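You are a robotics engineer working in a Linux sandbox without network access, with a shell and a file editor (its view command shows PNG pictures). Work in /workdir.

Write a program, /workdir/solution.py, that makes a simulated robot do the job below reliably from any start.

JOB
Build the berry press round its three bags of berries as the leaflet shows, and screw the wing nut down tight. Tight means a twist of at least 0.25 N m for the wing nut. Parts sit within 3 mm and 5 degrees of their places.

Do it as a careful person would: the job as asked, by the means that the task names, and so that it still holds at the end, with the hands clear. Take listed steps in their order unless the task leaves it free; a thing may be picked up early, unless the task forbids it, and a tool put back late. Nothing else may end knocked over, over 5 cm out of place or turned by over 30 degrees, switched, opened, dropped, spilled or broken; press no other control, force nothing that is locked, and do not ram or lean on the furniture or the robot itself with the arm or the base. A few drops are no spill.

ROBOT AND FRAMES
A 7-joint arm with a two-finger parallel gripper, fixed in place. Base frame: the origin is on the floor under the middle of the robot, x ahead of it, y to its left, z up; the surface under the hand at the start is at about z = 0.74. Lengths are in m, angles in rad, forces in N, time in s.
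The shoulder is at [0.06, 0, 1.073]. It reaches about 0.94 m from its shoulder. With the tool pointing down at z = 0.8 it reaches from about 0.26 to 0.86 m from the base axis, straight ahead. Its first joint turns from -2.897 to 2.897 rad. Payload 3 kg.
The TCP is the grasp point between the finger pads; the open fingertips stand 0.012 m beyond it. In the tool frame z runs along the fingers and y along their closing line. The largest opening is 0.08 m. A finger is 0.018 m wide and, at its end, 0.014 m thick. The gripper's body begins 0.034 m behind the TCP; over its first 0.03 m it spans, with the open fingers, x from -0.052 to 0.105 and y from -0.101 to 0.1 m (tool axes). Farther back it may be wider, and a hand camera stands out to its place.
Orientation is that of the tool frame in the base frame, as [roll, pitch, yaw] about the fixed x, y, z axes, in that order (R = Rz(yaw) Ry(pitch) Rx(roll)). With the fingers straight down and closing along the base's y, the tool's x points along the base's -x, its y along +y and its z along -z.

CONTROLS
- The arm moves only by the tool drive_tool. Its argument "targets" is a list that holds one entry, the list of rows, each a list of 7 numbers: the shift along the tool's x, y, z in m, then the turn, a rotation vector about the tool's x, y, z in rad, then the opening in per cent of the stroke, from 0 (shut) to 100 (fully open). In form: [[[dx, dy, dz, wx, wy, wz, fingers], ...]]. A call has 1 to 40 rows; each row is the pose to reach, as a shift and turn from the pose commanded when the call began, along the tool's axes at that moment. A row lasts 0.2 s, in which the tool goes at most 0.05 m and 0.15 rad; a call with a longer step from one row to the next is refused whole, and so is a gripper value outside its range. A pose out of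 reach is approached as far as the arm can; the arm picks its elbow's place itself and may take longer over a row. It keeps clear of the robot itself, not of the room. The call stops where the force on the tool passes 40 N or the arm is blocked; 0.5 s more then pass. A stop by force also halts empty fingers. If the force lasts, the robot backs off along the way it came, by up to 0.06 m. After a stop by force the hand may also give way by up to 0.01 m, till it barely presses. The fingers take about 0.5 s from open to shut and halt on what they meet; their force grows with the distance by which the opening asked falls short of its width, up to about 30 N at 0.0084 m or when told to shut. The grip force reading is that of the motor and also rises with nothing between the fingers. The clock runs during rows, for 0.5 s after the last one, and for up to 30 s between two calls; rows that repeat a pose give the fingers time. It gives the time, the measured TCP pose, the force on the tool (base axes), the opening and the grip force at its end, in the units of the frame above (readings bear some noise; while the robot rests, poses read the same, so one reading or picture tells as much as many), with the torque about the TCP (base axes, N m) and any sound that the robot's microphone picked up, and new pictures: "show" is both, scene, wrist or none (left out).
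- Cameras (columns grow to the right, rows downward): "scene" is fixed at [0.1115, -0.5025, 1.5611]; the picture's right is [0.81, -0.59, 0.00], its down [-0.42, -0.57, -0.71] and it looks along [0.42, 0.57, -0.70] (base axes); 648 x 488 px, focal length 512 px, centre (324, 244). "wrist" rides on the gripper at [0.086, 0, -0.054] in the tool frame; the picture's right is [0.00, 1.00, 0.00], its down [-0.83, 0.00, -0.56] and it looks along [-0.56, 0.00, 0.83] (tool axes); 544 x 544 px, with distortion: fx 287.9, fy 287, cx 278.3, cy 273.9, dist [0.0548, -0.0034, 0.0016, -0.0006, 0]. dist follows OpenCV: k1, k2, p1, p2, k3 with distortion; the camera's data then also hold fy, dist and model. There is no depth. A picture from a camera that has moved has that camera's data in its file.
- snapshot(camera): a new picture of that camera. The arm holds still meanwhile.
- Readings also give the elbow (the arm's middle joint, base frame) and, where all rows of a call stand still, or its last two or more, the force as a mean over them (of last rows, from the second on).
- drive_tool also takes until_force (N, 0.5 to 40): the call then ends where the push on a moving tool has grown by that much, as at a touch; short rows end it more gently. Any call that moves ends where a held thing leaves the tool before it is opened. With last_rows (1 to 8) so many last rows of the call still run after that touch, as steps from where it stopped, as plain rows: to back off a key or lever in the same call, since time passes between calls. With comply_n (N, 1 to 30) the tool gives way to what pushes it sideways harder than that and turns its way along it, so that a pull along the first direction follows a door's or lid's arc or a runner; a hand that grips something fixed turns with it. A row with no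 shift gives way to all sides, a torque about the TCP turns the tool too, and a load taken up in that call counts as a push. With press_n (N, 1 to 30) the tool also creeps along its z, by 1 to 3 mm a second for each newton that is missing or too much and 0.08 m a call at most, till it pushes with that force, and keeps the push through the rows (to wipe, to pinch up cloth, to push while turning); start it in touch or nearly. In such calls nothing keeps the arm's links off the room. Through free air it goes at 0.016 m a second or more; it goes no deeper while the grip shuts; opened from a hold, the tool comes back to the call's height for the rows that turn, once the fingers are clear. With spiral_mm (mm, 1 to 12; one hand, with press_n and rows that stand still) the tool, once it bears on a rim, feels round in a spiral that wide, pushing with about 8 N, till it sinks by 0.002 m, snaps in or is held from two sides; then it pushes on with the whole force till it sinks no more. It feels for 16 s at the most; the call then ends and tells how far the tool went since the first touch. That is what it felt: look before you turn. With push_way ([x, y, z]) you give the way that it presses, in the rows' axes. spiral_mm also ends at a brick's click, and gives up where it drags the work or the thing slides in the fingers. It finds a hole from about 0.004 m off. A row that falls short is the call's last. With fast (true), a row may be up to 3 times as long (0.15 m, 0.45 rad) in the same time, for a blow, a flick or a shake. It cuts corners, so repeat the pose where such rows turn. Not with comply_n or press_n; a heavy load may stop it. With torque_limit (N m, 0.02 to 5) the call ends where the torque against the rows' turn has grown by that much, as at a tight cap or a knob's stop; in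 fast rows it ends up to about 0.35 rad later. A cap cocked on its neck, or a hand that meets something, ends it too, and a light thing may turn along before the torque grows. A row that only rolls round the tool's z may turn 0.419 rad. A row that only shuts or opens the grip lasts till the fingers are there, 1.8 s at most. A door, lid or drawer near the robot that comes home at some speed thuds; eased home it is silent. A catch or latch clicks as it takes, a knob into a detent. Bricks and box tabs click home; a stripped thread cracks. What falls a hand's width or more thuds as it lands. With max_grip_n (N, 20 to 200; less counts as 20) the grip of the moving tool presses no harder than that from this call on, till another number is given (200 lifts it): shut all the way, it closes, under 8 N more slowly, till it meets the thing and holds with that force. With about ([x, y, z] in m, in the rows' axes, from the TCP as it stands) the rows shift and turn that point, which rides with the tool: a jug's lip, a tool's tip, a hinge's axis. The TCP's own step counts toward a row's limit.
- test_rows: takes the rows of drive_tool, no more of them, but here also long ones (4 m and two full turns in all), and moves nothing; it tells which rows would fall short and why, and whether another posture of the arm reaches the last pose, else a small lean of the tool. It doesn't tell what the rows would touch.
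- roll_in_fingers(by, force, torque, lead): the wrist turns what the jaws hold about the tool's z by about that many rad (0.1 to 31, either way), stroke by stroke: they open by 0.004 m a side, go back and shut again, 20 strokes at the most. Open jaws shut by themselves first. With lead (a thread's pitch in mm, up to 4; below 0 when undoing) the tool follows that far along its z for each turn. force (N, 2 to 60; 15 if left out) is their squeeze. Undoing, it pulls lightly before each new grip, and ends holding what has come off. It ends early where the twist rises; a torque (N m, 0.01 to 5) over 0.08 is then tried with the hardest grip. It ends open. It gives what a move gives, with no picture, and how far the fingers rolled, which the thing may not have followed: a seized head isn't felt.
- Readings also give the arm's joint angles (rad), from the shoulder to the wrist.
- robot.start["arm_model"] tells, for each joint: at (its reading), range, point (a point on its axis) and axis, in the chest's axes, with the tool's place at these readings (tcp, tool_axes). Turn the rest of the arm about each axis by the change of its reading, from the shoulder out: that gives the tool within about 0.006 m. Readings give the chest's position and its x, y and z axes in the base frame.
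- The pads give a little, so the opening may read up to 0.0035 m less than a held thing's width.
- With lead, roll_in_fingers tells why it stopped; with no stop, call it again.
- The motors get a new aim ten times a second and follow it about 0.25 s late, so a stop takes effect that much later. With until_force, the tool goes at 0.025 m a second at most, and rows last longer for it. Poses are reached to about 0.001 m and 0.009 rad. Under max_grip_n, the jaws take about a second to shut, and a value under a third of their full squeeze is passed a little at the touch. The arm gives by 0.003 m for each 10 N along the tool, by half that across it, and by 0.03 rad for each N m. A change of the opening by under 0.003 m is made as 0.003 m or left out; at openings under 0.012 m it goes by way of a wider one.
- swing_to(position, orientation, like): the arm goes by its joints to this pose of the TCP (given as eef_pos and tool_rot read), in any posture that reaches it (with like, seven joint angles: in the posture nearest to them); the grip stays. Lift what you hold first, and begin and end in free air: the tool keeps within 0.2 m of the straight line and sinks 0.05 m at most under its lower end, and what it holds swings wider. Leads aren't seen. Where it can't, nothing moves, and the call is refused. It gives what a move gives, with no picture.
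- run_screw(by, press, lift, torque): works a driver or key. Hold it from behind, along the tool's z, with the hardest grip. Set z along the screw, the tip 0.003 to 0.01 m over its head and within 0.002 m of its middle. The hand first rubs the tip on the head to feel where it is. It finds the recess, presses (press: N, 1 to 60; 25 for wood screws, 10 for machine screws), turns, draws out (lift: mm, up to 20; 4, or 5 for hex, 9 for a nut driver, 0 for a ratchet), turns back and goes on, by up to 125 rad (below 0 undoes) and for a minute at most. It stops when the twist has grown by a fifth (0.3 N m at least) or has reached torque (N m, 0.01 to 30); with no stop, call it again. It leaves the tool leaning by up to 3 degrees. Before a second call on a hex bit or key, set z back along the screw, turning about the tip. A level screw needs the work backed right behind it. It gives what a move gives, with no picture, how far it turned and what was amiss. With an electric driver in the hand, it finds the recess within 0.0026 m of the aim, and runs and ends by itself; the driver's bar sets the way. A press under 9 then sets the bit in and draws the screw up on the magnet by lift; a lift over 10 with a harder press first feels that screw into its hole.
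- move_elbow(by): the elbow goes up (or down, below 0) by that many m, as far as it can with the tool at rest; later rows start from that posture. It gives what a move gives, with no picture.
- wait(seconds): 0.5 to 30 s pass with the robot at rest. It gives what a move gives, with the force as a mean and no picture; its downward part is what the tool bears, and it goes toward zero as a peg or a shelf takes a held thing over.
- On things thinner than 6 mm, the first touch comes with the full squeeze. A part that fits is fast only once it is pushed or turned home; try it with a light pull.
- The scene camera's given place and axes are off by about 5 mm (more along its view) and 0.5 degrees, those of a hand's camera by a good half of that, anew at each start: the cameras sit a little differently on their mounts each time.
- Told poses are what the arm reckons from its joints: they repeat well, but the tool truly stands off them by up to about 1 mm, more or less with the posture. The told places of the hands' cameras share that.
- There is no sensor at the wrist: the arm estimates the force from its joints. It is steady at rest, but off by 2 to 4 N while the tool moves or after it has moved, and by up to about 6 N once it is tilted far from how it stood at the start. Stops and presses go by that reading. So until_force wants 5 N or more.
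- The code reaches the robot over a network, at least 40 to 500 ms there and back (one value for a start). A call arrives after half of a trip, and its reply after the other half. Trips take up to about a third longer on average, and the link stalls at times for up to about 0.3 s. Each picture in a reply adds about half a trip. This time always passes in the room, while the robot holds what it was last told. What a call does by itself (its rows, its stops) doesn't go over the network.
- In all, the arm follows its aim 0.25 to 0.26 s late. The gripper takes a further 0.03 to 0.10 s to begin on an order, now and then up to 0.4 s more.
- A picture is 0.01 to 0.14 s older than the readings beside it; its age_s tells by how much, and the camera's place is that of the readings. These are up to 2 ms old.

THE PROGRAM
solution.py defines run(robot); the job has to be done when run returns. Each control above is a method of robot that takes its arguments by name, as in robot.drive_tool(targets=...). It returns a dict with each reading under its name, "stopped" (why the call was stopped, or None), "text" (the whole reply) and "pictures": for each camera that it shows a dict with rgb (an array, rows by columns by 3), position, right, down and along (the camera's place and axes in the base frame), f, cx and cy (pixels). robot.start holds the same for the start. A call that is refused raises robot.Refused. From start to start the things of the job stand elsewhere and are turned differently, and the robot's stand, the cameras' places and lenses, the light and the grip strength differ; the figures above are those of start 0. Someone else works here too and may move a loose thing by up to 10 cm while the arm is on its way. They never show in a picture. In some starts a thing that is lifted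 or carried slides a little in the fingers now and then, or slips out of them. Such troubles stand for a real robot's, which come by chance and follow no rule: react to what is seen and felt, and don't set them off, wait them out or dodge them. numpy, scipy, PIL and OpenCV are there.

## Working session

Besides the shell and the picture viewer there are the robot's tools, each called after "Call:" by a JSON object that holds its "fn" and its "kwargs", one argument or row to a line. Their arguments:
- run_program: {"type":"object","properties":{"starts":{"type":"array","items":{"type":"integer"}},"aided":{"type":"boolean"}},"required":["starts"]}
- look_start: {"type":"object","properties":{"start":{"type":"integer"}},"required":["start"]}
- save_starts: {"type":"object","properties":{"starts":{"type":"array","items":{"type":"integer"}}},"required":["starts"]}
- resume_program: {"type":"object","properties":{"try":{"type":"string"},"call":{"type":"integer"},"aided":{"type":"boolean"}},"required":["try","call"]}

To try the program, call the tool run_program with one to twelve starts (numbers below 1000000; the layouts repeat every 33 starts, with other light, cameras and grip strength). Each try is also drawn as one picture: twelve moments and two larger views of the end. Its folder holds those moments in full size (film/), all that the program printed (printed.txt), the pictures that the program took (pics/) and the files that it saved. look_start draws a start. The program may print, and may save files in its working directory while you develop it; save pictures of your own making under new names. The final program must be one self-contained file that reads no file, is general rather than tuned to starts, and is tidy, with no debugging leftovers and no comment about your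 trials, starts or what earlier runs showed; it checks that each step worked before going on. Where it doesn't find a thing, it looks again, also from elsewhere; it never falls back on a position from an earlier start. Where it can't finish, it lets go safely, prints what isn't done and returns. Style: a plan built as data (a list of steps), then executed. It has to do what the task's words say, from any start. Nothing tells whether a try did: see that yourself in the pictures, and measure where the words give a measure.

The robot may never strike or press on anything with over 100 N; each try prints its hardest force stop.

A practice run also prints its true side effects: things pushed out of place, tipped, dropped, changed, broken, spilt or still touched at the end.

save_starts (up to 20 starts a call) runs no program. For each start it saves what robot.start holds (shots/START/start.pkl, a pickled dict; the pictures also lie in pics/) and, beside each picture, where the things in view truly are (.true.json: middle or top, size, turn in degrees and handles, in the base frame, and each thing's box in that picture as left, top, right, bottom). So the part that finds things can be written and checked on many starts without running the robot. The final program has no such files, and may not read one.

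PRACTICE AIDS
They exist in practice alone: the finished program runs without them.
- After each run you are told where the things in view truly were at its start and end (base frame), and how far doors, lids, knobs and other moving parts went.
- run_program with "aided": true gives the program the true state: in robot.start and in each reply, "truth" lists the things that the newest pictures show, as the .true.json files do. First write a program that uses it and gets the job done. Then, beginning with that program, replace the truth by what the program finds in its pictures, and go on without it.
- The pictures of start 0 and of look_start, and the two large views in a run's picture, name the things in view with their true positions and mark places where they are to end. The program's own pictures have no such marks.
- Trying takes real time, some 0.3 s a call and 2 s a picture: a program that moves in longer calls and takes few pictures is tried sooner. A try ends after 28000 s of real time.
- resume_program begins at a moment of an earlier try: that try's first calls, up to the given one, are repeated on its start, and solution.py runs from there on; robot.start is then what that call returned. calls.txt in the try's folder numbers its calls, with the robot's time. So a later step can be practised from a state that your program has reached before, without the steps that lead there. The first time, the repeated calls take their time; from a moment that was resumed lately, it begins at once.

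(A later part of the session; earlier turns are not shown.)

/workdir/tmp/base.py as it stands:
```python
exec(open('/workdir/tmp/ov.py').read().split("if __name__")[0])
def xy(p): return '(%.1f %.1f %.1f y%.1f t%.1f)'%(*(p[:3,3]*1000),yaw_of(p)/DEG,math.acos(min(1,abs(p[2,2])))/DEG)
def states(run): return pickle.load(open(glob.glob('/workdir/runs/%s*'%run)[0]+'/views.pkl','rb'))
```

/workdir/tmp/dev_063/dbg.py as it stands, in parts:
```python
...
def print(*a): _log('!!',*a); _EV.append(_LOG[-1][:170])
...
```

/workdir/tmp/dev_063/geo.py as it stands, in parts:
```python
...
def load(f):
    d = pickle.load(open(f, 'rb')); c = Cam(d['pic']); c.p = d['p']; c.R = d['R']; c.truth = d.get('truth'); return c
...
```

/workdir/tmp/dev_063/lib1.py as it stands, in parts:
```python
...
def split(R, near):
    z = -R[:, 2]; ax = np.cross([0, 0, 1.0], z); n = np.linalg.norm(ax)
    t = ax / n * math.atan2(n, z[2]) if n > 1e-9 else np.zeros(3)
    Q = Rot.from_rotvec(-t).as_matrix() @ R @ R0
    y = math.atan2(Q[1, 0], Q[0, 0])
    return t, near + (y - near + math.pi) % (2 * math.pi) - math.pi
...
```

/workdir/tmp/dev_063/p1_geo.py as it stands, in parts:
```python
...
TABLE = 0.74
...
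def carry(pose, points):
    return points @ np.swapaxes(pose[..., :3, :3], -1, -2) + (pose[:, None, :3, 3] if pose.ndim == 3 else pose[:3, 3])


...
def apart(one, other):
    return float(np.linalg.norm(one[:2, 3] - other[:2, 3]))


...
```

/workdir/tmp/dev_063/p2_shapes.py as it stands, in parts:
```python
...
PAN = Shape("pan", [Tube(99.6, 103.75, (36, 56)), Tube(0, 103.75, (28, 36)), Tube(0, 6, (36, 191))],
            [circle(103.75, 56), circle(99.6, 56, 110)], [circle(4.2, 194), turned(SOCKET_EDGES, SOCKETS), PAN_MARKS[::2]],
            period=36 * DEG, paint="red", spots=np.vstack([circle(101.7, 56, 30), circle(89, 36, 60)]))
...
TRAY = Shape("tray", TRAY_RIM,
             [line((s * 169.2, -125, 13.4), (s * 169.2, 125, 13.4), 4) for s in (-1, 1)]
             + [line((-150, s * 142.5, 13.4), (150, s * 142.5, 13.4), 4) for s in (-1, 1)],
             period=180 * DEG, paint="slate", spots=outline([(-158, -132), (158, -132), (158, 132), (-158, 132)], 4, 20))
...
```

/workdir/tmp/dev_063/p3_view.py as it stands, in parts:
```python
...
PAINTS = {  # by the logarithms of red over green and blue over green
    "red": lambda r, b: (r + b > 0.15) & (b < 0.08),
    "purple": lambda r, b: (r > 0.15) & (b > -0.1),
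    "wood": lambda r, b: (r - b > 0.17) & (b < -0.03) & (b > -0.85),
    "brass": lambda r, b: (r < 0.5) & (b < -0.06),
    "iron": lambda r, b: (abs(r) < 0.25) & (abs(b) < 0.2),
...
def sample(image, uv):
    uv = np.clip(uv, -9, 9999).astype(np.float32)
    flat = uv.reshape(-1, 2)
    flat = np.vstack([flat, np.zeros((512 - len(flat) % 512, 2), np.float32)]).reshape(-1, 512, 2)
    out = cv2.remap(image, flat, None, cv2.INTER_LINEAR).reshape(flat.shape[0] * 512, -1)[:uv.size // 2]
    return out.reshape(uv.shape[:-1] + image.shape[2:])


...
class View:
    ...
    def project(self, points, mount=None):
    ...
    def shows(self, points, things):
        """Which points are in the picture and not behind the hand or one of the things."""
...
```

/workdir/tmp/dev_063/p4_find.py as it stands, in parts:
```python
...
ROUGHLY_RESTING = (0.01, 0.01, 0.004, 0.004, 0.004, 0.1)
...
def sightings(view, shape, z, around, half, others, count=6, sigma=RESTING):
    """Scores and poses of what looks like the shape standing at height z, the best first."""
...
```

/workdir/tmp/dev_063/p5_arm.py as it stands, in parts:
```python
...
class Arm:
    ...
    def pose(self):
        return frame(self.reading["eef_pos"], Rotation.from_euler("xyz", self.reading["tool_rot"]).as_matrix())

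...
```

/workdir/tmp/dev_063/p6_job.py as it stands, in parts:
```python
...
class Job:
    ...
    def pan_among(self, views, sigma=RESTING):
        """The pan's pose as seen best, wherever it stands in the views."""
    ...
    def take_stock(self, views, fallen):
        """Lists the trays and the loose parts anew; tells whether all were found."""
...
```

```bash
cd /workdir; sed -n 481,1000p dev/p6_job.py
```

```text
    def ring_score(self, bag):
        """Looks at one end of a laid-out bag for the ring that ties its head."""
        view = self.look_from(shifted(bag @ LAID_OUT.grips[0], 0.05 * UP))
        return view.scores(BAG.top, bag @ LAID_OUT.righted @ step_of(RING_SHIFTS), view.sharp).max()

    # -------- taking a part

    def next_loose(self, part):
        """The nearest of its kind, the awkward ones last; but the farthest bag, so that the tray is drawn near only once."""
        if not any(thing.part.kind is part for thing in self.loose):
            self.survey()
        things = [thing for thing in self.loose if thing.part.kind is part]
        if not things:
            self.mirages = []
            self.leads = self.leads[1:] or [*sorted(self.trays, key=lambda tray: -tray[1, 3])[:1], self.pan, *FOREGROUND]
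            raise Trouble(f"no {part.shape.name} is to be seen")
        return min(things, key=lambda t: (t.part is not part, len(t.missed), apart(t.pose, frame(SHOULDER)) * (-1 if part is BAGS else 1)))

    def in_the_way(self, thing, hand):
        """The standing staves that keep the hand from a toppled bag."""
        staves = [t for t in self.loose if t.part is STAVES and thing.part is TOPPLED]
        body = carry(hand, np.vstack([WRIST, hand_points(thing.part.opening)]))
        return [t for t in staves if clearance(body, [(STAVE, t.pose)]) < 8 * MM]

    def choose_grip(self, thing, nearer=np.zeros(3)):
        """The hand's best pose for taking the thing, if it and its surroundings were shifted by nearer.

        Staves make way for a toppled bag. A fallen stave with no good grip counts as awkward from then on.
        """
        part = thing.part
        things = [(SLOT if shape is STAVE and part is TOPPLED else shape, shifted(pose, nearer)) for shape, pose in self.scenery(thing)]

        def preference(hand):
            room = wrist_room(hand, things)
            way_down = np.vstack([carry(hand, hand_points(part.opening)) + rise * MM * UP for rise in (9, 18, 27)])
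            if min(room, clearance(way_down, things)) < MM:
                return math.inf
            return (300 * hand[2, 3] + max(0.0, 10 * MM - room) / MM + 3 * len(self.in_the_way(thing, shifted(hand, -nearer)))
                    + 8 * sum((hand[:3, 1] @ missed[:3, 1]) ** 2 for missed in thing.missed))

        hands = shifted(grip_frame(thing), nearer) @ np.array(part.grips)
        best = self.handiest(hands, part.opening, things, preference)
        if best is None and part in FALLEN:
            thing.part = AWKWARD[FALLEN.index(part)]
            return self.choose_grip(thing, nearer)
        return None if best is None else hands[best]

    def fetch(self, part):
        """Takes a part of this kind; what has fallen is set right first, and what is in the way is set aside."""
        blockers = []
        for _ in range(20):
            if self.held and self.held.part is part:
                return
            if self.held:
                self.set_down()
            thing = blockers[0] if blockers else self.next_loose(part)
            if self.choose_grip(thing) is None and self.draw_near(thing):
                blockers = []
                continue
            try:
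                hand = self.home_in(thing)
            except Trouble:     # the table is to be looked over again, without this sighting
                self.mirages.append(thing)
                if thing.part.kind is STAVES and (not self.leads or thing.part is STAVES and self.tray_under(thing.pose) is None):
                    self.note_loss(part, thing.pose)
                self.loose = []
                raise
            blockers = self.in_the_way(thing, hand)
            if thing.part in TO_TIP:
                self.tip_over(thing, hand)
            elif not blockers:
                self.grasp(thing, hand)
        raise Trouble(f"the {part.shape.name} cannot be set right")

    def home_in(self, thing):
        """Looks closely until the hand is over the thing; gives the hand's pose for the grip."""
        hand, name = self.choose_grip(thing), thing.part.shape.name
        for _ in range(4):
            if hand is None or len(thing.missed) > 2:
                break
            expected, self.arm.opening = thing.pose, thing.part.opening
            if not (self.look_down_on(thing) if thing.part.shape is LYING_BAG else self.close_look(thing, hand)):
                raise Trouble(f"the {name} is not where it was seen")
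            hand = self.choose_grip(thing)
            if hand is not None and apart(thing.pose, expected) < 15 * MM:
                return hand
        raise Trouble(f"the hand cannot get at the {name}")

    def lower_onto(self, thing, hand):
        """Brings the open fingers down beside the thing; tells whether they got there."""
        above = carry(thing.pose, thing.part.shape.hull)[:, 2].max() - carry(hand, hand_points(0.0))[:, 2].min() + 6 * MM
        self.arm.opening = thing.part.opening
        if angle_between(hand, self.arm.aim) > 10 * DEG or apart(hand, self.arm.aim) > 0.02:
            self.travel(shifted(hand, max(above, 0.07) * UP))
        self.go(at_height(hand, self.arm.aim[2, 3]), shifted(hand, above * UP), step=0.02)
        self.arm.centre(np.zeros(3), hand[:3, 3])
        if apart(self.arm.pose, hand) < 3 * MM:
            self.arm.feel((hand[2, 3] - self.arm.pose[2, 3]) * UP, 10)
        return self.arm.pose[2, 3] - hand[2, 3] < 3 * MM

    def grasp(self, thing, hand):
        part = thing.part
        lowered = self.lower_onto(thing, hand)
        if lowered:
            self.arm.jaws(0.0)
        if not (lowered and -3.5 * MM < self.arm.gap - part.width < 3.5 * MM + part.askew):
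            self.arm.jaws(part.opening)
            self.go(shifted(self.arm.aim, 0.05 * UP), step=0.02)
            thing.missed += (hand,)
            raise Trouble(f"the fingers missed the {part.shape.name}")
        self.loose = [other for other in self.loose if other is not thing]
        self.taken_from, self.mirages = grip_frame(thing), []
        self.held = Thing(part, inverse(at_height(hand, self.arm.pose[2, 3])) @ self.taken_from)
        if part.holder and self.tray_under(thing.pose) is not None and all(apart(thing.pose, pose) > 0.04 for _, pose in self.holders):
            self.holders.append((part.holder, thing.pose))
        self.go(shifted(self.arm.aim, 0.025 * UP), step=0.01, rest=0)

    def tip_over(self, thing, hand):
        """Leads the part's upper rear corner along an arc about its front edge, until it falls onto its next face."""
        lever = rear_corner(thing.part.shape) * [2, 0, 1] - TIPPING_DEPTH * UP
        arc = [spin([0, angle, 0]) @ lever - lever + (TIPPING_GAP, 0, 0) for angle in np.arange(0, 65, 8) * DEG]
        if self.lower_onto(thing, hand):
            self.go(*(shifted(hand, thing.pose[:3, :3] @ by) for by in arc), step=2 * MM, rest=0)
        self.go(shifted(self.arm.aim, 0.05 * UP), step=0.02)
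        thing.part, thing.pose = thing.part.becomes, thing.pose @ thing.part.righted

    def watch_held(self, view):
        """Measures how the part sits in the fingers."""
        part = self.held.part
        pose, score = track(view, part.shape, view.hand @ self.held.pose, self.press(), SLIDES, part.wobble, view.hand)
        if part is STAVES:
            pose, _ = refine([view], FOOTED_STAVE, swung_to_foot(view, pose), [], part.wobble, view.hand, reaches=(2.0, 1.5))
        if score > 0.3:
            self.held.pose = inverse(view.hand) @ pose

    def bare_place(self):
        """A roomy place for the part in the hand: on the table before the trays, or on the nearest tray."""
        part, places = self.held.part, []
        body = np.vstack([WRIST, hand_points(part.width), hand_points(part.opening)])
        tray = min(self.trays, key=lambda pose: apart(pose, self.taken_from), default=None)
        for place in [tray @ spot for spot in part.spots] if part.spots and tray is not None else BARE_PLACES:
            hands = [place @ inverse(self.held.pose @ part.righted)]
            if part is TOPPLED:     # either end may turn out to be the head
                hands += [place @ upright(yaw=end) @ LAID_OUT.grips[0] for end in BOTH_WAYS]
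            aslant = abs(abs(twist(hands[-1])) - 98 * DEG)      # the wrist turns over most easily sideways
            if aslant < 36 * DEG and all(reachable(hand) and 0.29 < stretch(hand) < EASY_STRETCH for hand in hands):
                points = np.vstack([carry(hands[0] @ self.held.pose, part.shape.hull), *(carry(hand, body) for hand in hands)])
                run_out = (0.0, 0.03, 0.06) if part in ON_SIDE else (0.0,)
                room = min(clearance(points + ahead * place[:3, 0], self.scenery()) for ahead in run_out)
                if room > 5 * MM:
                    places.append((min(room, 0.04) + 0.25 * min(apart(place, frame()), 0.54) - 0.02 * aslant, place))
        if not places:
            raise Trouble(f"there is no room to set the {part.shape.name} down")
        return max(places, key=lambda option: option[0])[1]

    def set_down(self):
        """Sets the part in the hand down in the open; for a fallen one the hand turns over as far as it takes to right it."""
        part = self.held.part
        if part in FALLEN and inverse(self.held.pose)[0, 3] < 0:
            self.held.pose, self.taken_from = (pose @ upright(yaw=math.pi) for pose in (self.held.pose, self.taken_from))
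        place = self.bare_place()
        hand = place @ inverse(self.held.pose @ part.righted)
        erect = hand_at(hand[:3, 3] + 0.12 * UP, tilt_and_yaw(hand)[1])
        self.travel(erect)
        self.go(shifted(hand, 0.08 * UP))
        if part is STAVES or part in FALLEN:
            self.watch_held(self.arm.look())
            hand = place @ inverse(self.held.pose @ part.righted)
        self.go(shifted(hand, 8 * MM * UP), step=0.02)
        self.arm.feel(-(14 * MM + part.askew / 2) * UP, 7)
        self.check_hold()
        self.release()
        self.loose.append(Thing(part.becomes or part, place))
        if part in AWKWARD:     # it may have turned in the jaws, so it is looked for anew
            self.note_loss(part, place)
            self.loose = []
        self.go(erect)

    # -------- the tray

    def slide_tray(self, tray, distance):
        """Hooks both fingertips on the tray's near rim and slides it along its length; gives its new pose."""
        start, rim = (-0.148, -0.155) if distance < 0 else (-0.19, -0.179)
        hand = tray @ hand_at((start, 0, 0.0185), 0.0, -8 * DEG)
        self.arm.opening = 0.06
        self.travel(shifted(hand, 0.03 * UP))
        self.arm.feel(-0.03 * UP)
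        if self.arm.pose[2, 3] < hand[2, 3] + 4 * MM:
            self.arm.feel((rim - start + distance) * tray[:3, 0], 30)
            self.arm.shift(-math.copysign(6 * MM, distance) * tray[:3, 0])
        self.go(shifted(self.arm.aim, 0.05 * UP), step=0.02)
        moved = self.find_tray(tray @ upright(distance / 2))
        self.holders = [(shape, moved @ inverse(tray) @ pose if apart(pose, tray) < 0.2 else pose) for shape, pose in self.holders]
        if apart(moved, tray) < abs(distance) / 4:
            self.loose = []
            raise Trouble("the tray did not slide")
        return moved

    def find_tray(self, tray):
        """Measures a tray that is near the given pose."""
        view = self.look_from(self.viewpoint(tray[:3, 3], 0.4, 0.0, 0.0))
        found = sightings(view, TRAY, TABLE, tray[:3, 3], 0.13, self.press(), 3)
        if not found or found[0][0] < 0.4:
            raise Trouble("the tray is not to be seen")
        tray = turned_like(found[0][1], upright(), math.pi)
        self.trays = [pose for pose in self.trays if apart(pose, tray) > 0.25] + [tray]
        return tray

    def draw_near(self, thing):
        """Pulls the tray towards the robot, if that brings the thing on it within reach; tells whether it did."""
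        tray = self.tray_under(thing.pose)
        pulls = () if tray is None else np.arange(0.01, tray[0, 3] - 0.42, 0.01)        # any farther, and it would overhang the table
        distance = next((pull for pull in pulls if self.choose_grip(thing, -pull * tray[:3, 0]) is not None), None)
        if distance is None:
            return False
        tray = self.find_tray(tray)
        self.tray_home = tray if self.tray_home is None else self.tray_home
        self.slide_tray(tray, -distance - 0.015)
        self.survey()
        return True

    def return_tray(self):
        """Pushes a tray that was drawn near back to its place."""
        if self.tray_home is None:
            return
        tray = self.find_tray(min(self.trays + [self.tray_home @ upright(-0.1)], key=lambda pose: apart(pose, self.tray_home)))
        for _ in range(3):
            distance = (inverse(tray) @ self.tray_home)[0, 3]
            if distance < 0.02:
                self.tray_home = None
                return
            tray = self.slide_tray(tray, distance - 0.008)
        raise Trouble("the tray did not slide back")

    # -------- fitting a part

    def lowest(self, seat):
        """How low the held part's underside can go at its seat before the hand would touch the press."""
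        part = self.held.part
        points = carry(self.pan @ seat @ inverse(self.held.pose), hand_points(part.width + 12 * MM))
        for rise in np.arange(-3, 30, 0.5) * MM:
            if clearance(points + rise * UP, self.press()) > part.room:
                return seat[2, 3] + rise
        return math.inf

    def choose_turn(self, seat):
        """The seat, turned in the one of its equal ways that suits the hand best."""
        part = self.held.part
        seats = [seat @ upright(yaw=turn) for turn in part.turns]
        hands = [self.pan @ at_height(pose, max(pose[2, 3], part.engaged)) @ inverse(self.held.pose) for pose in seats]

        def preference(hand):
            cost = 0.0 if reachable(at_height(hand, self.safe_height(hand, True))) else math.inf
            if part is NUTS:        # leaves the wrist room for half a turn
                cost += 5 * abs(twist(hand) - 135 * DEG)
            return cost

        best = self.handiest(hands, part.width + 12 * MM, self.press(), preference)
        if best is None:
            raise Trouble(f"the hand cannot bring the {part.shape.name} to its place")
        return seats[best]

    def hover(self, seat, height):
        return self.pan @ at_height(seat, height) @ inverse(self.held.pose)

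    def insert(self, seat):
        """Lowers the held part into its seat, until it may be let go; gives the seat as turned."""
        part = self.held.part
        wary = {"until_force": 12} if self.missing(STAVES) or self.missing(BAGS) else {}      # a lost one may lie in the press
        for aside in SEARCH:
            seat = self.choose_turn(seat)
            self.travel(self.hover(seat, SPINDLE_TOP + 0.02))
            view = self.arm.look()
            self.watch_held(view)
            if not self.watch_pan(view):
                continue
            self.go(self.hover(seat, SPINDLE_TOP + 0.02), self.hover(seat, part.entry + 8 * MM), step=0.03, **wary)
            if part.entry < SPINDLE_TOP and not self.watch_pan(self.arm.look()):
                continue
            self.arm.centre(self.held.pose[:3, 3], carry(self.pan @ seat, aside * part.play))
            self.arm.feel((TABLE + self.lowest(seat) - self.underside()) * UP)
            self.check_hold()
            if self.underside() < TABLE + part.engaged:
                return seat
            self.go(shifted(self.arm.aim, (TABLE + part.entry + 8 * MM - self.underside()) * UP), step=0.01)
        raise Trouble(f"the {part.shape.name} does not go into its place")

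    def underside(self):
        return (self.arm.pose @ self.held.pose)[2, 3]

    def release(self):
        """Opens only a little at first, since a part may follow one finger until it has dropped into place."""
        self.arm.jaws(self.arm.gap + 3.3 * MM)
        self.arm.jaws(self.held.part.width + self.held.part.askew + 12 * MM)
        self.held = None
        self.go(shifted(self.arm.aim, 0.02 * UP), shifted(self.arm.aim, 0.085 * UP), step=0.02, rest=1)

    def inspect(self, part, seat):
        """Looks whether the part sits in its seat, and mends small faults; if it sits askew, it is taken out again."""
        sigma = (3 * MM, 3 * MM, 1e-5, 1e-5, 1e-5, 1e-5) if part is BAGS else (1.5 * MM, 1.5 * MM, 3 * MM, 0.02, 0.02, 0.03)
        middle = part.shape.hull[:, 2].max() / 2 * UP
        askew, pushed = [], False
        for turn in (None, 0.0, 120 * DEG, 0.0, 120 * DEG):
            if turn is not None:
                self.travel(self.viewpoint(carry(self.pan @ seat, 2 * middle), 0.22, turn, 0.0))
            view = self.arm.look()
            self.built.append(Thing(part, seat))
            try:
                still = self.watch_pan(view)
            finally:
                self.built.pop()
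            goal = self.pan @ seat
            pose, score = track(view, part.shape, goal, self.press(), NUDGES if part is BAGS else PERCHES, sigma)
            if not still or score < 0.35:
                continue
            off = carry(pose, middle) - carry(goal, middle)
            skew = tilt_of(pose) if part is NUTS else angle_between(turned_like(pose, goal, part.shape.period), goal)
            miss = np.linalg.norm(off) if skew < 4.5 * DEG else math.inf
            if miss < part.tolerance or part is STAVES and miss < 9 * MM and self.tap_home(goal):
                self.built.append(Thing(part, seat))
                self.occupied = None
                return
            if part is HOOPS and miss < 9 * MM and abs(off[2]) < 2 * MM:
                self.centre_hoop(goal, off * [1, 1, 0])
                pushed = True
            elif score > part.least:
                askew.append(Thing(part, pose))
            if len(askew) == 2:
                self.grasp(askew[-1], self.home_in(askew[-1]))
                raise Trouble(f"the {part.shape.name} sat askew and was taken out again")
        if not pushed:
            self.occupied = None
            self.note_loss(part, self.pan @ seat)
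        raise Trouble(f"the {part.shape.name} does not sit in its place")

    def centre_hoop(self, goal, off):
        """Pushes the hoop back to the middle from outside, with the fingers apart so that it cannot swerve."""
        angle = math.atan2(off[1], off[0])
        hands = [hand_at(goal[:3, 3] + 85.3 * MM * heading(angle) + 25 * MM * UP, angle + turn) for turn in BOTH_WAYS]
        self.arm.opening = 0.05
        best = self.handiest(hands, self.arm.opening, self.press())
        if best is not None:
            back = off + 6 * MM * heading(angle)
            self.travel(shifted(hands[best], back))
            self.arm.feel(hands[best][:3, 3] - self.arm.pose[:3, 3], 8)
            self.go(shifted(self.arm.aim, back), shifted(self.arm.aim, back + 0.06 * UP), step=0.02)

    def tap_home(self, stave):
        """Presses on the stave's top with the shut fingertips; tells whether it then stands at its full depth."""
        hand = min((stave @ hand_at(127 * MM * UP, yaw) for yaw in BOTH_WAYS),
                   key=lambda hand: angle_between(hand, self.arm.aim) + 9 * (not reachable(hand)))
        self.arm.opening = 0.0
        self.travel(shifted(hand, 0.02 * UP))
        self.arm.feel(-0.022 * UP, 14)
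        height = self.arm.pose[2, 3] - hand[2, 3]
        self.go(shifted(hand, 0.05 * UP), step=0.02)
        return height < 1.5 * MM

    def fit(self, part, seat):
        """Brings a part to its seat, unless one may be there already, and checks it; the nut gets its first half turn."""
        if self.held or self.occupied is None:
            self.fetch(part)
            try:
                seat = self.insert(seat)
            finally:
                self.occupied = seat if self.in_press(self.arm.pose) else None
            if part is NUTS:
                self.half_turn(0.2)
                self.occupied = self.nut_in_hand()
            self.release()
        self.inspect(part, self.occupied)

    # -------- the nut

    def nut_in_hand(self):
        pose = inverse(self.pan) @ self.arm.pose @ self.held.pose
        return upright(z=pose[2, 3], yaw=yaw_of(pose))

    def half_turn(self, step):
        """Turns the held nut clockwise as far as the wrist goes; tells whether it met resistance."""
        return self.arm.roll(min(math.pi, twist(self.arm.aim) - TWIST_RANGE[0]), step, press_n=5, torque_limit=TIGHT)

    def watch_nut(self, nut):
        """Looks at the nut from above, the wrist wound back; gives the hand's pose for the next grip."""
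        def grip():
            return max((self.pan @ nut.pose @ grip for grip in nut.part.grips), key=lambda hand: twist(hand) * reachable(hand))

        for _ in range(4):
            above = shifted(grip(), 0.03 * UP)
            if apart(above, self.arm.aim) < 0.01:
                self.arm.roll(twist(self.arm.aim) - twist(above), 0.4)
            else:
                self.travel(above)
            view = self.arm.look()
            if self.watch_pan(view):
                pose, score = track(view, NUT, self.pan @ nut.pose, self.press()[:-1], TURNS, (MM, MM, 3 * MM, 0.01, 0.01, 1.0))
                if score > 0.35:
                    pose = inverse(self.pan) @ pose
                    nut.pose = upright(z=pose[2, 3], yaw=yaw_of(pose))
                    return grip()
        raise Trouble("the nut is not to be seen on the spindle")

    def screw_down(self, seat_height):
        """Runs the nut down by half turns, with a look before each new grip, and tightens it."""
        arm, nut, tight = self.arm, self.built[-1], False
        for _ in range(24):
            hand = self.watch_nut(nut)
            down = nut.pose[2, 3] < seat_height + 2.2 * MM
            if tight and down:
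                return
            arm.settle()
            self.go(shifted(hand, 0.03 * UP))
            arm.feel(-0.03 * UP, 12)
            if arm.pose[2, 3] < hand[2, 3] + 3 * MM:
                arm.jaws(0.0)
            if abs(arm.gap - nut.part.width) < 3.5 * MM:
                self.held = Thing(nut.part, inverse(hand) @ self.pan @ nut.pose)
                stopped = self.half_turn(0.15 if down else 0.3)
                tight = stopped and down and self.holds_twist()
                if stopped and not down:
                    arm.roll(max(-math.pi, twist(arm.aim) - TWIST_RANGE[1]), 0.2, torque_limit=2 * TIGHT)
                nut.pose, self.held = self.nut_in_hand(), None
            arm.jaws(nut.part.width + 14 * MM)
            self.go(at_height(arm.aim, hand[2, 3] + 0.03), step=0.02)
        raise Trouble("the nut does not get tight")

    def holds_twist(self):
        """Winds on in small steps until the fingers bear on the wings with well over the twist asked."""
        for _ in range(45):
            if twist(self.arm.aim) < TWIST_RANGE[0] or self.arm.roll(0.022):
                break
            if self.arm.reading["wrist_torque"][2] > TIGHT + 0.1:
                return True
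        return False

    # -------- ending

    def let_go(self):
        """Sets down what is still in the hand and leaves the hand clear above the table."""
        if self.held:
            hand = self.taken_from @ inverse(self.held.pose)
            self.travel(shifted(hand, 0.03 * UP))
            self.arm.feel(-0.032 * UP)
            self.release()
        self.go(at_height(self.arm.aim, max(self.arm.aim[2, 3], TABLE + 0.3)))


def on_ring(radius, angle, z):
    return upright(*(radius * heading(angle))[:2], z, angle + math.pi / 2)


# Seats are in the pan's frame, whose x points to the spout.
PLAN = [
    ("find the pan and the parts", Job.survey, ()),
    ("measure the pan and the camera", Job.calibrate, ()),
    *((f"stand bag {k + 1} between the ribs", Job.fit, (BAGS, on_ring(34 * MM, angle, FLOOR))) for k, angle in enumerate(RIBS + 60 * DEG)),
    *((f"stand stave {k + 1} in its socket", Job.fit, (STAVES, on_ring(69.7 * MM, angle, FLOOR))) for k, angle in enumerate(SOCKETS)),
    ("leave the staves' tray where it stood", Job.return_tray, ()),
    ("put the hoop over the staves", Job.fit, (HOOPS, upright(z=133.5 * MM))),
    ("lay the board on the bags", Job.fit, (BOARDS, upright(z=114 * MM, yaw=math.pi / 2))),
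    ("put the block on the board", Job.fit, (BLOCKS, upright(z=142 * MM))),
    ("put the washer on the block", Job.fit, (WASHERS, upright(z=172 * MM))),
    ("start the wing nut on the spindle", Job.fit, (NUTS, upright(z=178 * MM))),
    ("screw the wing nut down tight", Job.screw_down, (178 * MM,)),
    ("leave the other tray where it stood", Job.return_tray, ()),
]
ATTEMPTS = 10


def carry_out(job, name, action, arguments):
    for _ in range(ATTEMPTS):
        try:
            action(job, *arguments)
            return True
        except (Trouble, ValueError, cv2.error) as trouble:
            print(f"{name}: {trouble}")
    return False


def run(robot):
    job = Job(robot)
    left = list(PLAN)
    while left and carry_out(job, *left[0]):
        left.pop(0)
    carry_out(job, "let go", Job.let_go, ())
    print("Not done: " + "; ".join(name for name, *_ in left) if left else "The press is built and the wing nut is tight.")
```

```bash
cd /workdir; cat tmp/ov.py | head -60; cat dev/dbg.py | head -90; ls runs | tail -30
```

```text
# ov.py run out n1 n2 ... : overlays of the job's belief on pictures
import sys,glob,pickle,json
sys.path.insert(0,'/workdir')
exec(open('/workdir/final.py').read())
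SH={p.shape.name:p.shape for p in PARTS}; SH.update({p.shape.name+str(i):p.shape for i,p in enumerate(FALLEN+(LAID_OUT,TOPPLED,LAID_BLOCK,LAID_NUT,*ON_SIDE,ON_WINGS,*AWKWARD))})
def load(run,n):
    d=glob.glob('/workdir/runs/%s*'%run)[0]
    V=pickle.load(open(d+'/views.pkl','rb')); pics=sorted(glob.glob(d+'/pics/*_wrist.png'),key=lambda f:int(f.split('/')[-1].split('_')[0]))
    off=len(pics)-len(V); i=[v['n'] for v in V].index(n); st=V[i]; f=pics[i+off]
    pic=json.load(open(f[:-3]+'json')); pic['rgb']=cv2.imread(f)[...,::-1].copy()
    return View(pic,st['hand'],st['mount'],st['gap']),st
def things(st):
    T=[]
    if st['pan'] is not None: T=[(PAN,st['pan'])]+[(SH[n],st['pan']@p) for n,p in st['built']]
    return T+[(TRAY,t) for t in st['trays']]+[(SH[n],p) for n,p in st['loose']]+[(SH[n],st['hand']@p) for n,p in st['held']]
def draw(v,T,k=2,col=(0,255,0),im=None,others=None):
    if im is None: im=cv2.resize(v.rgb[...,::-1],None,fx=k,fy=k,interpolation=cv2.INTER_CUBIC)
    for i,(s,p) in enumerate(T):
        e=v.edges(s,p,T[:i]+T[i+1:] if others is None else others)
        for u in v.project(carry(p,e[:,:3])): cv2.circle(im,tuple(np.round((u+.5)*k-.5).astype(int)),1,col,-1)
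    return im
def sheet(ims,out,cols=2,scale=1.0):
    while len(ims)%cols: ims.append(ims[0]*0)
    im=np.vstack([np.hstack(ims[i:i+cols]) for i in range(0,len(ims),cols)])
    cv2.imwrite(out,cv2.resize(im,None,fx=scale,fy=scale,interpolation=cv2.INTER_AREA))
if __name__=='__main__':
    ims=[]
    for n in sys.argv[3:]:
        raw=n.endswith('r'); v,st=load(sys.argv[1],int(n.rstrip('r'))); im=draw(v,[] if raw else things(st)); cv2.putText(im,n,(10,40),0,1.3,(255,0,0),3); ims.append(im)
    sheet(ims,sys.argv[2],2 if len(ims)<5 else 3,0.7 if len(ims)<5 else 0.5)


# ======== development only
import pickle as _pk, traceback as _tb, time as _tm
_RESUME=None
_STOP=None
_ALL=[]; _LOG=[]; _N=[0]; _JOB=[None]
def _xy(p): return '(%.1f %.1f %.1f y%.1f t%.1f)'%(*(p[:3,3]*1000),yaw_of(p)/DEG,math.acos(min(1,abs(p[2,2])))/DEG)
def _log(*a):
    j=_JOB[0]; _LOG.append('[%d %.0fs] '%(_N[0],j.arm.reading['clock'] if j else 0)+' '.join(str(x) for x in a))
class _Rob:
    def __init__(s,r): s.r=r; s.start=r.start; s.Refused=r.Refused
    def __getattr__(s,k):
        f=getattr(s.r,k)
        def g(**kw):
            o=f(**kw); _N[0]+=1
            snd=[l for l in o['text'].split('\n') if 'sound' in l or 'hear' in l]
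            if o['stopped'] or snd or k not in('drive_tool','snapshot'): _log('  stop',{a:b for a,b in kw.items() if a!='targets'},o.get('eef_pos'),'F',o.get('wrist_force'),'T',o.get('wrist_torque'),'gap',o.get('finger_gap'),(o['stopped'] or '')[:220].replace('the force on the tool changed by as much as was asked','touch'),snd or '')
            s.truth=o.get('truth')
            if k!='snapshot':
                a=_JOB[0].arm.aim if _JOB[0] else None; r=kw.get('targets',[[[0]*7]])[0]
                _ALL.append('%d %.1f %s n%d last%s %s -> %s rpy%s F%s T%s gap %.4f J%s %s'%(_N[0],o['clock'],k,len(r),np.round(np.array(r[-1])*[1000,1000,1000,1/DEG,1/DEG,1/DEG,1],1).tolist(),{a:b for a,b in kw.items() if a!='targets'},np.round(np.array(o['eef_pos'])*1000,1).tolist(),np.round([wrapped(o['tool_rot'][0]-math.pi)/DEG,o['tool_rot'][1]/DEG,wrapped(o['tool_rot'][2]-math.pi)/DEG],1).tolist(),o['wrist_force'],o['wrist_torque'],o['finger_gap'],np.round(o['joint angles'],2).tolist(),(o['stopped'] or '')[:60]+(' SHORT' if 'out of reach' in o['text'] else '')))
            return o
        return g
_V=[]
_X=FALLEN+(LAID_OUT,TOPPLED,LAID_BLOCK,LAID_NUT,*ON_SIDE,ON_WINGS,*AWKWARD)
def _nm(p): return p.shape.name+(str(_X.index(p)) if p in _X else '')
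_look=Arm.look
def _look2(s):
    v=_look(s); j=_JOB[0]; v.n=_N[0]
    T=lambda L:[(_nm(t.part),t.pose.copy()) for t in L]
    _V.append(dict(n=_N[0],hand=v.hand,mount=v.mount,gap=s.gap,pan=j.pan,table=TABLE,trays=list(j.trays),more=dict(holders=[(s.name,p) for s,p in j.holders],leads=list(j.leads),occupied=j.occupied),loose=T(j.loose),built=T(j.built),held=T([j.held] if j.held else []),truth=s.robot.truth))
    return v
Arm.look=_look2
_track=track
def track(view,shape,pose,others,offsets,sigma,pivot=None):
    p,s=_track(view,shape,pose,others,offsets,sigma,pivot)
    pv=frame(pose[:3,3]) if pivot is None else pivot; d=inverse(pv)@p@inverse(pose)@pv
    _log('  track',shape.name,'held' if pivot is not None else '','%.2f'%s,'n',len(view.edges(shape,p,others)),np.round(d[:3,3]*1000,1),np.round(Rotation.from_matrix(d[:3,:3]).as_rotvec()/DEG,1))
    return p,s
def _wrap(name,after):
    f=getattr(Job,name)
    def g(s,*a,**k):
        r=f(s,*a,**k); after(s,r,*a); return r
    setattr(Job,name,g)
_wrap('take_stock',lambda s,r,*a:_log('stock',r,'pan',_xy(s.pan),'trays',[_xy(t) for t in s.trays],[_nm(t.part)+'(%.0f %.0f %.0f)'%tuple(t.pose[:3,3]*1000) for t in s.loose]))
_tri=triangulate
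def triangulate(views,shape,pose,others):
    s,p=_tri(views,shape,pose,others); _log('  tri',shape.name,'%.2f'%s,_xy(p)); return s,p
_wrap('close_look',lambda s,r,t,h:_log('  close',r,t.part.shape.name,_xy(t.pose),'hand',_xy(s.arm.pose)))
_ann=anneal
def anneal(views,shape,pose,others):
    s,p=_ann(views,shape,pose,others); _log('  anneal','%.2f'%s,_xy(pose),'->',_xy(p)); return s,p
_wrap('ring_score',lambda s,r,b:_log('  ring %.2f'%r,_xy(b)))
_wrap('look_down_on',lambda s,r,t:_log('  down',r,_nm(t.part),_xy(t.pose)))
_wrap('set_down',lambda s,r:_log('stood',_xy(s.loose[-1].pose) if s.loose else _xy(s.leads[0])))
_wrap('grasp',lambda s,r,t,h:_log('  took',_nm(t.part),_xy(h),'gap %.1f'%(s.arm.gap/MM)))
_wrap('tip_over',lambda s,r,t,g:_log('tipped',_nm(t.part),_xy(t.pose)))
_wrap('slide_tray',lambda s,r,t,d:_log('slide',_xy(t),d))
_wrap('find_tray',lambda s,r,t:_log('tray',_xy(r)))
_wrap('find_pan',lambda s,r:_log('!find_pan',_xy(s.pan)))
_wrap('tap_home',lambda s,r,t:_log('tap',r,_xy(t)))
_wrap('holds_twist',lambda s,r:_log('twist',r,s.arm.reading['wrist_torque']))
_wrap('insert',lambda s,r,*a:_log('  in',_xy(inverse(s.pan@r)@s.arm.pose@s.held.pose),'F',s.arm.reading['wrist_force']))
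_wrap('watch_held',lambda s,r,v:_log('  held',_xy(s.held.pose)))
_co=carry_out
_print=print
_EV=[]
def print(*a): _log('!!',*a); _EV.append(_LOG[-1][:170])
def carry_out(job,name,action,args):
    _JOB[0]=job; _log('STEP',name); r=_co(job,name,action,args)
    if action is Job.calibrate: _log('mount',np.round(job.arm.mount[:3,3]*1000,1),'pan',_xy(job.pan))
    return r
_DROP=None    # (chance per carry by name, most drops)
_HEIGHT=lambda r:r.uniform(0.06,0.135) if r.random()<0.9 else r.uniform(0.135,0.2)
_drive=Arm.drive; _D=dict(rng=None,thing=None,left=None,count=0)
def _drive2(s,poses,**o):
    j=_JOB[0]
    if _DROP and j and j.held and not o and s.opening==0.0:
        if _D['rng'] is None: _D['rng']=np.random.default_rng(int(abs(j.pan[0,3])*1e7))
        r=_D['rng']
        if _D['thing'] is not j.held:
            _D['thing']=j.held; _D['left']=None
            if j.held.part in PARTS and _D['count']<_DROP[1] and s.pose[2,3]<0.875 and r.random()<_DROP[0].get(j.held.part.shape.name,0):
                _D['left']=_HEIGHT(r)
        if _D['left'] is not None:
            at=s.aim
            for k,p in enumerate(poses):
                d=np.linalg.norm(p[:3,3]-at[:3,3])
                if d>=_D['left']:
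057_start151
057_start152
057_start153
057_start154
057_start155
057_start156
057_start157
057_start158
057_start159
057_start160
058_start150
058_start153
058_start156
058_start157
059_start130
060_start157
061_start130
062_start156
063_start161
063_start162
063_start163
063_start164
063_start165
063_start166
063_start167
063_start168
063_start169
063_start170
063_start171
063_start172
```

```bash
cd /workdir; export OMP_NUM_THREADS=1
cat > tmp/paintchk.py <<'EOF'
# replay the first survey (3 views) of many runs with the old and the new paints
import sys
from multiprocessing import Pool
exec(open('/workdir/tmp/base.py').read())
OLD=dict(PAINTS)
NEW=dict(PAINTS, slate=lambda r,b:r-b<0.24, iron=lambda r,b:(abs(r)<0.33)&(abs(b)<0.26), brass=lambda r,b:(r<0.58)&(b<-0.06))
def one(run):
    try: S=states(run)
    except Exception as e: return run,None
    try: views=[load(run,s['n'])[0] for s in S[:3]]
    except Exception as e: return run,None
    out=[]
    for P in (OLD,NEW):
        PAINTS.update(P)
        j=Job.__new__(Job); j.pan=None; j.trays=[]; j.loose=[]; j.built=[]; j.held=None; j.mirages=[]; j.holders=[]; j.leads=[]
        j.pan=j.pan_among(views,ROUGHLY_RESTING)
        if j.pan is None: out.append('nopan'); continue
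        ok=j.take_stock(views,[])
        out.append((ok,sorted(tuple(np.round(t[:2,3]*1000).astype(int).tolist()) for t in j.trays),sorted((t.part.shape.name,*np.round(t.pose[:2,3]*1000).astype(int).tolist()) for t in j.loose)))
    return run,out
if __name__=='__main__':
    runs=[r.split('/')[-1] for p in sys.argv[1:] for r in sorted(glob.glob('/workdir/runs/%s*'%p)) if glob.glob(r+'/views.pkl')]
    with Pool(4) as pool:
        for run,out in pool.imap(one,runs):
            if out is None: print(run,'-'); continue
            a,b=out
            print(run,'same' if a==b else 'DIFF',a[0],b[0],len(a[1]),len(b[1]), '' if a==b else (a[1],b[1],set(a[2])-set(b[2]),set(b[2])-set(a[2])),flush=True)
EOF
nproc; ls -d runs/*/views.pkl | cut -d/ -f2 | cut -d_ -f1 | uniq -c | tail -25; timeout 550 python tmp/paintchk.py 063
```

```text
1
      1 036
     12 037
      1 038
      1 039
     12 040
      1 041
      1 042
      1 043
      1 044
      1 045
      1 046
      1 047
      1 048
      1 049
      1 050
      1 052
      1 053
      1 054
     12 055
     12 056
      4 058
      1 060
      1 061
      1 062
     12 063
063_start161 same True True 2 2 
063_start162 same True True 2 2 
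063_start163 DIFF False True 0 2 ([], [(552, -143), (591, 462)], set(), {('washer', 549, -238), ('nut', 464, -223), ('stave', 606, 506), ('block', 634, -231), ('stave', 517, 463), ('bag', 696, 450), ('stave', 603, 456), ('stave', 525, 563), ('stave', 610, 556), ('stave', 521, 513), ('bag', 703, 539)})
063_start164 same True True 2 2 
063_start165 same True True 2 2 
063_start166 same True True 2 2 
063_start167 same True True 2 2 
063_start168 same True True 2 2 
063_start169 same True True 2 2 
063_start170 same True True 2 2 
063_start171 same True True 2 2 
063_start172 same True True 2 2 
```

```bash
cd /workdir; export OMP_NUM_THREADS=1
sed -i 's/Pool(4)/Pool(1)/' tmp/paintchk.py
cat > tmp/cast.py <<'EOF'
import glob,cv2,numpy as np,os
m=np.zeros((544,544),np.uint8)
cv2.fillConvexPoly(m,np.array([(20,490),(120,410),(140,395),(115,395),(10,480)]),1)
cv2.fillConvexPoly(m,np.array([(544-20,490),(544-110,410),(544-125,400),(544-105,400),(544-10,480)]),1)
rows=[]
for d in glob.glob('shots/*'):
    f=sorted(glob.glob(d+'/pics/*wrist.png'))
    if not f: continue
    im=cv2.imread(f[0])[...,::-1]; t=np.log(im[m>0].astype(float)+20)
    rows.append((d.split('/')[1],np.median(t[:,0]-t[:,1]).round(2),np.median(t[:,2]-t[:,1]).round(2),np.median(im).round(0)))
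for r in sorted(rows,key=lambda r:r[1]-r[2]): print(*r,end=' | ')
EOF
python tmp/cast.py; echo; timeout 560 python tmp/paintchk.py 040 037
```

```text
13 -0.02 0.0 133.0 | 1 0.0 -0.01 113.0 | 3 0.04 -0.02 123.0 | 5009 0.02 -0.04 124.0 | 5006 0.02 -0.05 129.0 | 6 0.04 -0.04 104.0 | 5017 0.0 -0.08 135.0 | 27 0.02 -0.07 162.0 | 5015 0.04 -0.06 108.0 | 5004 0.05 -0.05 138.0 | 5016 0.05 -0.06 123.0 | 29 0.04 -0.08 113.0 | 18 0.02 -0.1 126.0 | 14 0.01 -0.12 120.0 | 19 0.03 -0.1 131.0 | 5020 0.07 -0.06 116.0 | 5011 0.06 -0.08 119.0 | 30 0.09 -0.05 107.0 | 5013 0.04 -0.1 136.0 | 31 0.06 -0.09 107.0 | 5008 0.05 -0.1 121.0 | 26 0.06 -0.1 117.0 | 11 0.06 -0.1 106.0 | 25 0.08 -0.08 152.0 | 0 0.07 -0.09 180.0 | 5001 0.08 -0.09 109.0 | 22 0.06 -0.11 116.0 | 23 0.08 -0.1 127.0 | 24 0.07 -0.11 117.0 | 5003 0.07 -0.11 124.0 | 5007 0.1 -0.08 134.0 | 5018 0.06 -0.13 127.0 | 5012 0.07 -0.12 113.0 | 17 0.07 -0.13 123.0 | 20 0.08 -0.12 130.0 | 5002 0.06 -0.15 97.0 | 21 0.11 -0.1 125.0 | 5005 0.08 -0.13 107.0 | 5019 0.08 -0.13 134.0 | 28 0.11 -0.11 145.0 | 12 0.08 -0.14 138.0 | 8 0.09 -0.14 110.0 | 2 0.09 -0.14 105.0 | 15 0.1 -0.13 120.0 | 10 0.11 -0.13 119.0 | 5 0.09 -0.16 127.0 | 9 0.11 -0.15 115.0 | 5010 0.08 -0.18 110.0 | 32 0.11 -0.15 90.0 | 4 0.11 -0.15 100.0 | 7 0.12 -0.17 102.0 | 5014 0.16 -0.18 110.0 | 16 0.14 -0.23 105.0 | 
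040_start125 same True True 2 2 
040_start126 same True True 2 2 
040_start127 same True True 2 2 
040_start128 same True True 2 2 
040_start129 same True True 2 2 
040_start130 same True True 2 2 
040_start131 same True True 2 2 
040_start132 same True True 2 2 
040_start133 same True True 2 2 
040_start134 same True True 2 2 
040_start135 same True True 2 2 
040_start136 same True True 2 2 
037_start113 same True True 2 2 
037_start114 same False False 2 2 
037_start115 same True True 2 2 
037_start116 same True True 2 2 
037_start117 same True True 2 2 
037_start118 same True True 2 2 
037_start119 same True True 2 2 
037_start120 same True True 2 2 
037_start121 same True True 2 2 
037_start122 same True True 2 2 
037_start123 DIFF True True 2 3 ([(574, -80), (592, 553)], [(574, -80), (592, 553), (725, 248)], set(), set())
037_start124 same True True 2 2 
```

```bash
cd /workdir; export OMP_NUM_THREADS=1
cat > tmp/traychk.py <<'EOF'
import sys
exec(open('/workdir/tmp/base.py').read())
PAINTS['slate']=lambda r,b:r-b<0.6
runs=[r.split('/')[-1] for p in sys.argv[1:] for r in sorted(glob.glob('/workdir/runs/%s*'%p)) if glob.glob(r+'/views.pkl')]
for run in runs:
    S=states(run); views=[load(run,s['n'])[0] for s in S[:3]]
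    pan=[s['pan'] for s in S if s['pan'] is not None][0]
    found=sorted([(sc,p,v) for v in views for sc,p in sightings(v,TRAY,TABLE,v.eye,0.25,[(PAN,pan)],3)],key=lambda s:-s[0])
    T=[]
    for sc,p,v in found:
        if sc>0.35 and all(apart(p,t[1])>0.27 for t in T):
            sp=carry(p,TRAY.spots); sp=sp[v.shows(sp,[(PAN,pan)])]; r,g,b=sample(v.tone,v.project(sp)).T
            T.append((sc,p,np.percentile(r-b,40)))
    print(run,' '.join('%.2f(%d,%d) rb%.2f |'%(sc,*(p[:2,3]*1000),rb) for sc,p,rb in T),flush=True)
EOF
timeout 570 python tmp/traychk.py 037 040 063 055 056
```

```text
037_start113 0.86(571,-204) rb-0.06 | 0.81(587,453) rb-0.06 | 0.60(615,124) rb0.59 |
037_start114 0.88(684,-282) rb-0.16 | 0.78(688,369) rb-0.16 | 0.58(662,687) rb0.58 |
037_start115 0.84(584,-290) rb-0.09 | 0.75(571,354) rb-0.12 | 0.63(609,19) rb0.57 |
037_start116 0.89(558,-150) rb-0.14 | 0.80(589,502) rb-0.10 | 0.55(585,139) rb0.55 |
037_start117 0.82(576,444) rb-0.13 | 0.81(565,-188) rb-0.13 | 0.48(520,122) rb0.47 |
037_start118 0.91(550,-139) rb-0.04 | 0.85(606,509) rb-0.05 | 0.70(650,180) rb0.59 |
037_start119 0.91(564,-129) rb-0.08 | 0.84(591,510) rb-0.09 | 0.64(611,203) rb0.49 |
037_start120 0.86(588,456) rb-0.08 | 0.82(555,-195) rb-0.08 | 0.49(609,127) rb0.57 |
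037_start121 0.88(671,-247) rb-0.09 | 0.74(671,360) rb-0.08 | 0.49(660,672) rb0.57 |
037_start122 0.90(574,467) rb-0.09 | 0.90(576,-182) rb-0.09 | 0.48(653,144) rb0.59 |
037_start123 0.86(573,-80) rb-0.08 | 0.77(591,552) rb-0.08 | 0.69(639,243) rb0.54 |
037_start124 0.95(584,-112) rb-0.12 | 0.86(597,513) rb-0.08 | 0.66(624,206) rb0.48 | 0.43(579,-433) rb0.49 |
040_start125 0.92(588,-198) rb-0.11 | 0.82(571,392) rb-0.11 | 0.57(581,99) rb0.52 |
040_start126 0.93(608,-246) rb-0.10 | 0.90(642,406) rb-0.09 | 0.50(573,86) rb0.46 |
040_start127 0.93(635,-175) rb-0.09 | 0.79(636,473) rb-0.04 | 0.46(574,148) rb0.60 |
040_start128 0.90(581,-215) rb-0.16 | 0.89(583,423) rb-0.08 | 0.59(618,103) rb0.59 |
040_start129 0.92(584,-229) rb-0.05 | 0.84(585,413) rb-0.05 | 0.56(611,91) rb0.54 | 0.49(893,462) rb0.45 |
040_start130 0.81(554,-143) rb-0.08 | 0.80(595,458) rb-0.08 | 0.55(623,154) rb0.54 |
040_start131 0.93(555,-165) rb-0.09 | 0.85(587,470) rb-0.09 | 0.73(614,148) rb0.51 | 0.43(863,-249) rb0.55 |
040_start132 0.91(630,-241) rb-0.14 | 0.88(624,411) rb-0.15 | 0.65(662,78) rb0.58 | 0.52(619,695) rb0.58 |
040_start133 0.90(585,-150) rb-0.11 | 0.86(596,465) rb-0.11 | 0.39(560,146) rb0.57 |
040_start134 0.86(573,-134) rb-0.03 | 0.59(582,531) rb-0.03 | 0.53(659,204) rb0.56 |
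040_start135 0.89(565,-74) rb-0.09 | 0.77(579,562) rb-0.07 | 0.67(619,253) rb0.51 |
040_start136 0.88(594,462) rb-0.06 | 0.85(570,-157) rb-0.07 | 0.56(655,154) rb0.53 | 0.45(518,-439) rb0.48 |
063_start161 0.91(578,-217) rb-0.05 | 0.86(588,420) rb-0.05 | 0.53(616,99) rb0.52 |
063_start162 0.92(587,-230) rb-0.06 | 0.90(591,418) rb-0.05 | 0.56(618,89) rb0.50 |
063_start163 0.91(552,-142) rb0.16 | 0.82(590,462) rb0.15 |
063_start164 0.92(557,-166) rb-0.10 | 0.86(589,471) rb-0.11 | 0.68(616,147) rb0.44 |
063_start165 0.90(629,411) rb-0.09 | 0.87(631,-244) rb-0.09 | 0.51(631,83) rb0.45 | 0.50(653,694) rb0.57 |
063_start166 0.88(581,-147) rb-0.08 | 0.87(596,464) rb-0.05 | 0.38(558,146) rb0.58 |
063_start167 0.91(576,-135) rb-0.09 | 0.71(582,533) rb-0.10 | 0.65(659,219) rb0.48 |
063_start168 0.91(564,-67) rb0.01 | 0.76(575,569) rb0.04 |
063_start169 0.92(589,459) rb-0.08 | 0.89(564,-159) rb-0.04 | 0.50(612,151) rb0.56 |
063_start170 0.89(632,-135) rb-0.14 | 0.87(644,488) rb-0.14 | 0.58(615,174) rb0.48 |
063_start171 0.91(598,-47) rb-0.12 | 0.73(598,543) rb-0.11 | 0.66(586,254) rb0.53 |
063_start172 0.88(576,464) rb-0.03 | 0.79(598,-147) rb-0.04 |
055_start1 0.88(575,-252) rb-0.07 | 0.82(600,398) rb-0.07 | 0.59(616,73) rb0.60 |
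055_start10 0.92(628,425) rb-0.03 | 0.89(616,-245) rb-0.03 | 0.44(710,34) rb0.52 |
055_start11 0.92(562,-178) rb-0.10 | 0.75(573,477) rb-0.06 | 0.59(524,142) rb0.57 |
055_start12 0.88(575,-252) rb-0.07 | 0.82(600,398) rb-0.07 | 0.59(616,73) rb0.60 |
055_start2 0.90(576,-144) rb-0.01 | 0.78(589,524) rb-0.03 | 0.48(640,212) rb0.57 |
055_start3 0.91(562,-63) rb-0.10 | 0.77(575,566) rb-0.07 |
055_start4 0.85(565,-155) rb-0.04 | 0.82(588,462) rb-0.05 | 0.52(651,156) rb0.52 |
055_start5 0.76(642,-133) rb-0.08 | 0.68(642,492) rb-0.10 | 0.61(615,175) rb0.44 |
055_start6 0.88(601,-54) rb-0.08 | 0.78(603,540) rb-0.08 |
055_start7 0.91(597,-150) rb-0.01 | 0.82(573,463) rb-0.03 | 0.54(615,159) rb0.54 | 0.50(590,-438) rb0.53 |
055_start8 0.92(579,-203) rb-0.09 | 0.88(576,396) rb-0.10 | 0.44(587,102) rb0.52 |
055_start9 0.78(623,-243) rb-0.01 | 0.76(649,354) rb-0.01 |
056_start11 0.92(563,-178) rb-0.10 | 0.76(573,477) rb-0.05 | 0.59(525,142) rb0.57 |
056_start12 0.89(576,-252) rb-0.07 | 0.82(600,398) rb-0.07 | 0.50(570,73) rb0.55 |
056_start13 0.90(606,456) rb-0.19 | 0.85(570,-162) rb-0.19 | 0.46(578,138) rb0.48 |
056_start14 0.90(571,-208) rb-0.17 | 0.82(592,450) rb-0.16 | 0.59(619,122) rb0.54 |
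056_start15 0.81(686,-284) rb-0.07 | 0.79(690,363) rb-0.08 | 0.57(665,682) rb0.55 |
056_start16 0.86(583,-285) rb-0.01 | 0.71(571,366) rb-0.01 | 0.56(611,36) rb0.59 |
056_start17 0.76(554,-152) rb-0.08 | 0.65(588,493) rb-0.10 | 0.49(866,-176) rb0.53 |
056_start18 0.87(565,-193) rb-0.13 | 0.81(581,442) rb-0.14 | 0.53(523,122) rb0.46 |
056_start19 0.89(605,507) rb-0.14 | 0.86(550,-135) rb-0.14 | 0.72(615,179) rb0.51 | 0.47(859,-217) rb0.52 |
056_start20 0.93(561,-130) rb-0.04 | 0.80(591,511) rb-0.05 | 0.64(614,191) rb0.58 |
056_start3 0.91(562,-63) rb-0.10 | 0.79(575,566) rb-0.07 | 0.57(525,252) rb0.60 |
056_start5 0.78(641,-122) rb-0.11 | 0.68(642,492) rb-0.10 | 0.59(615,175) rb0.44 |
```

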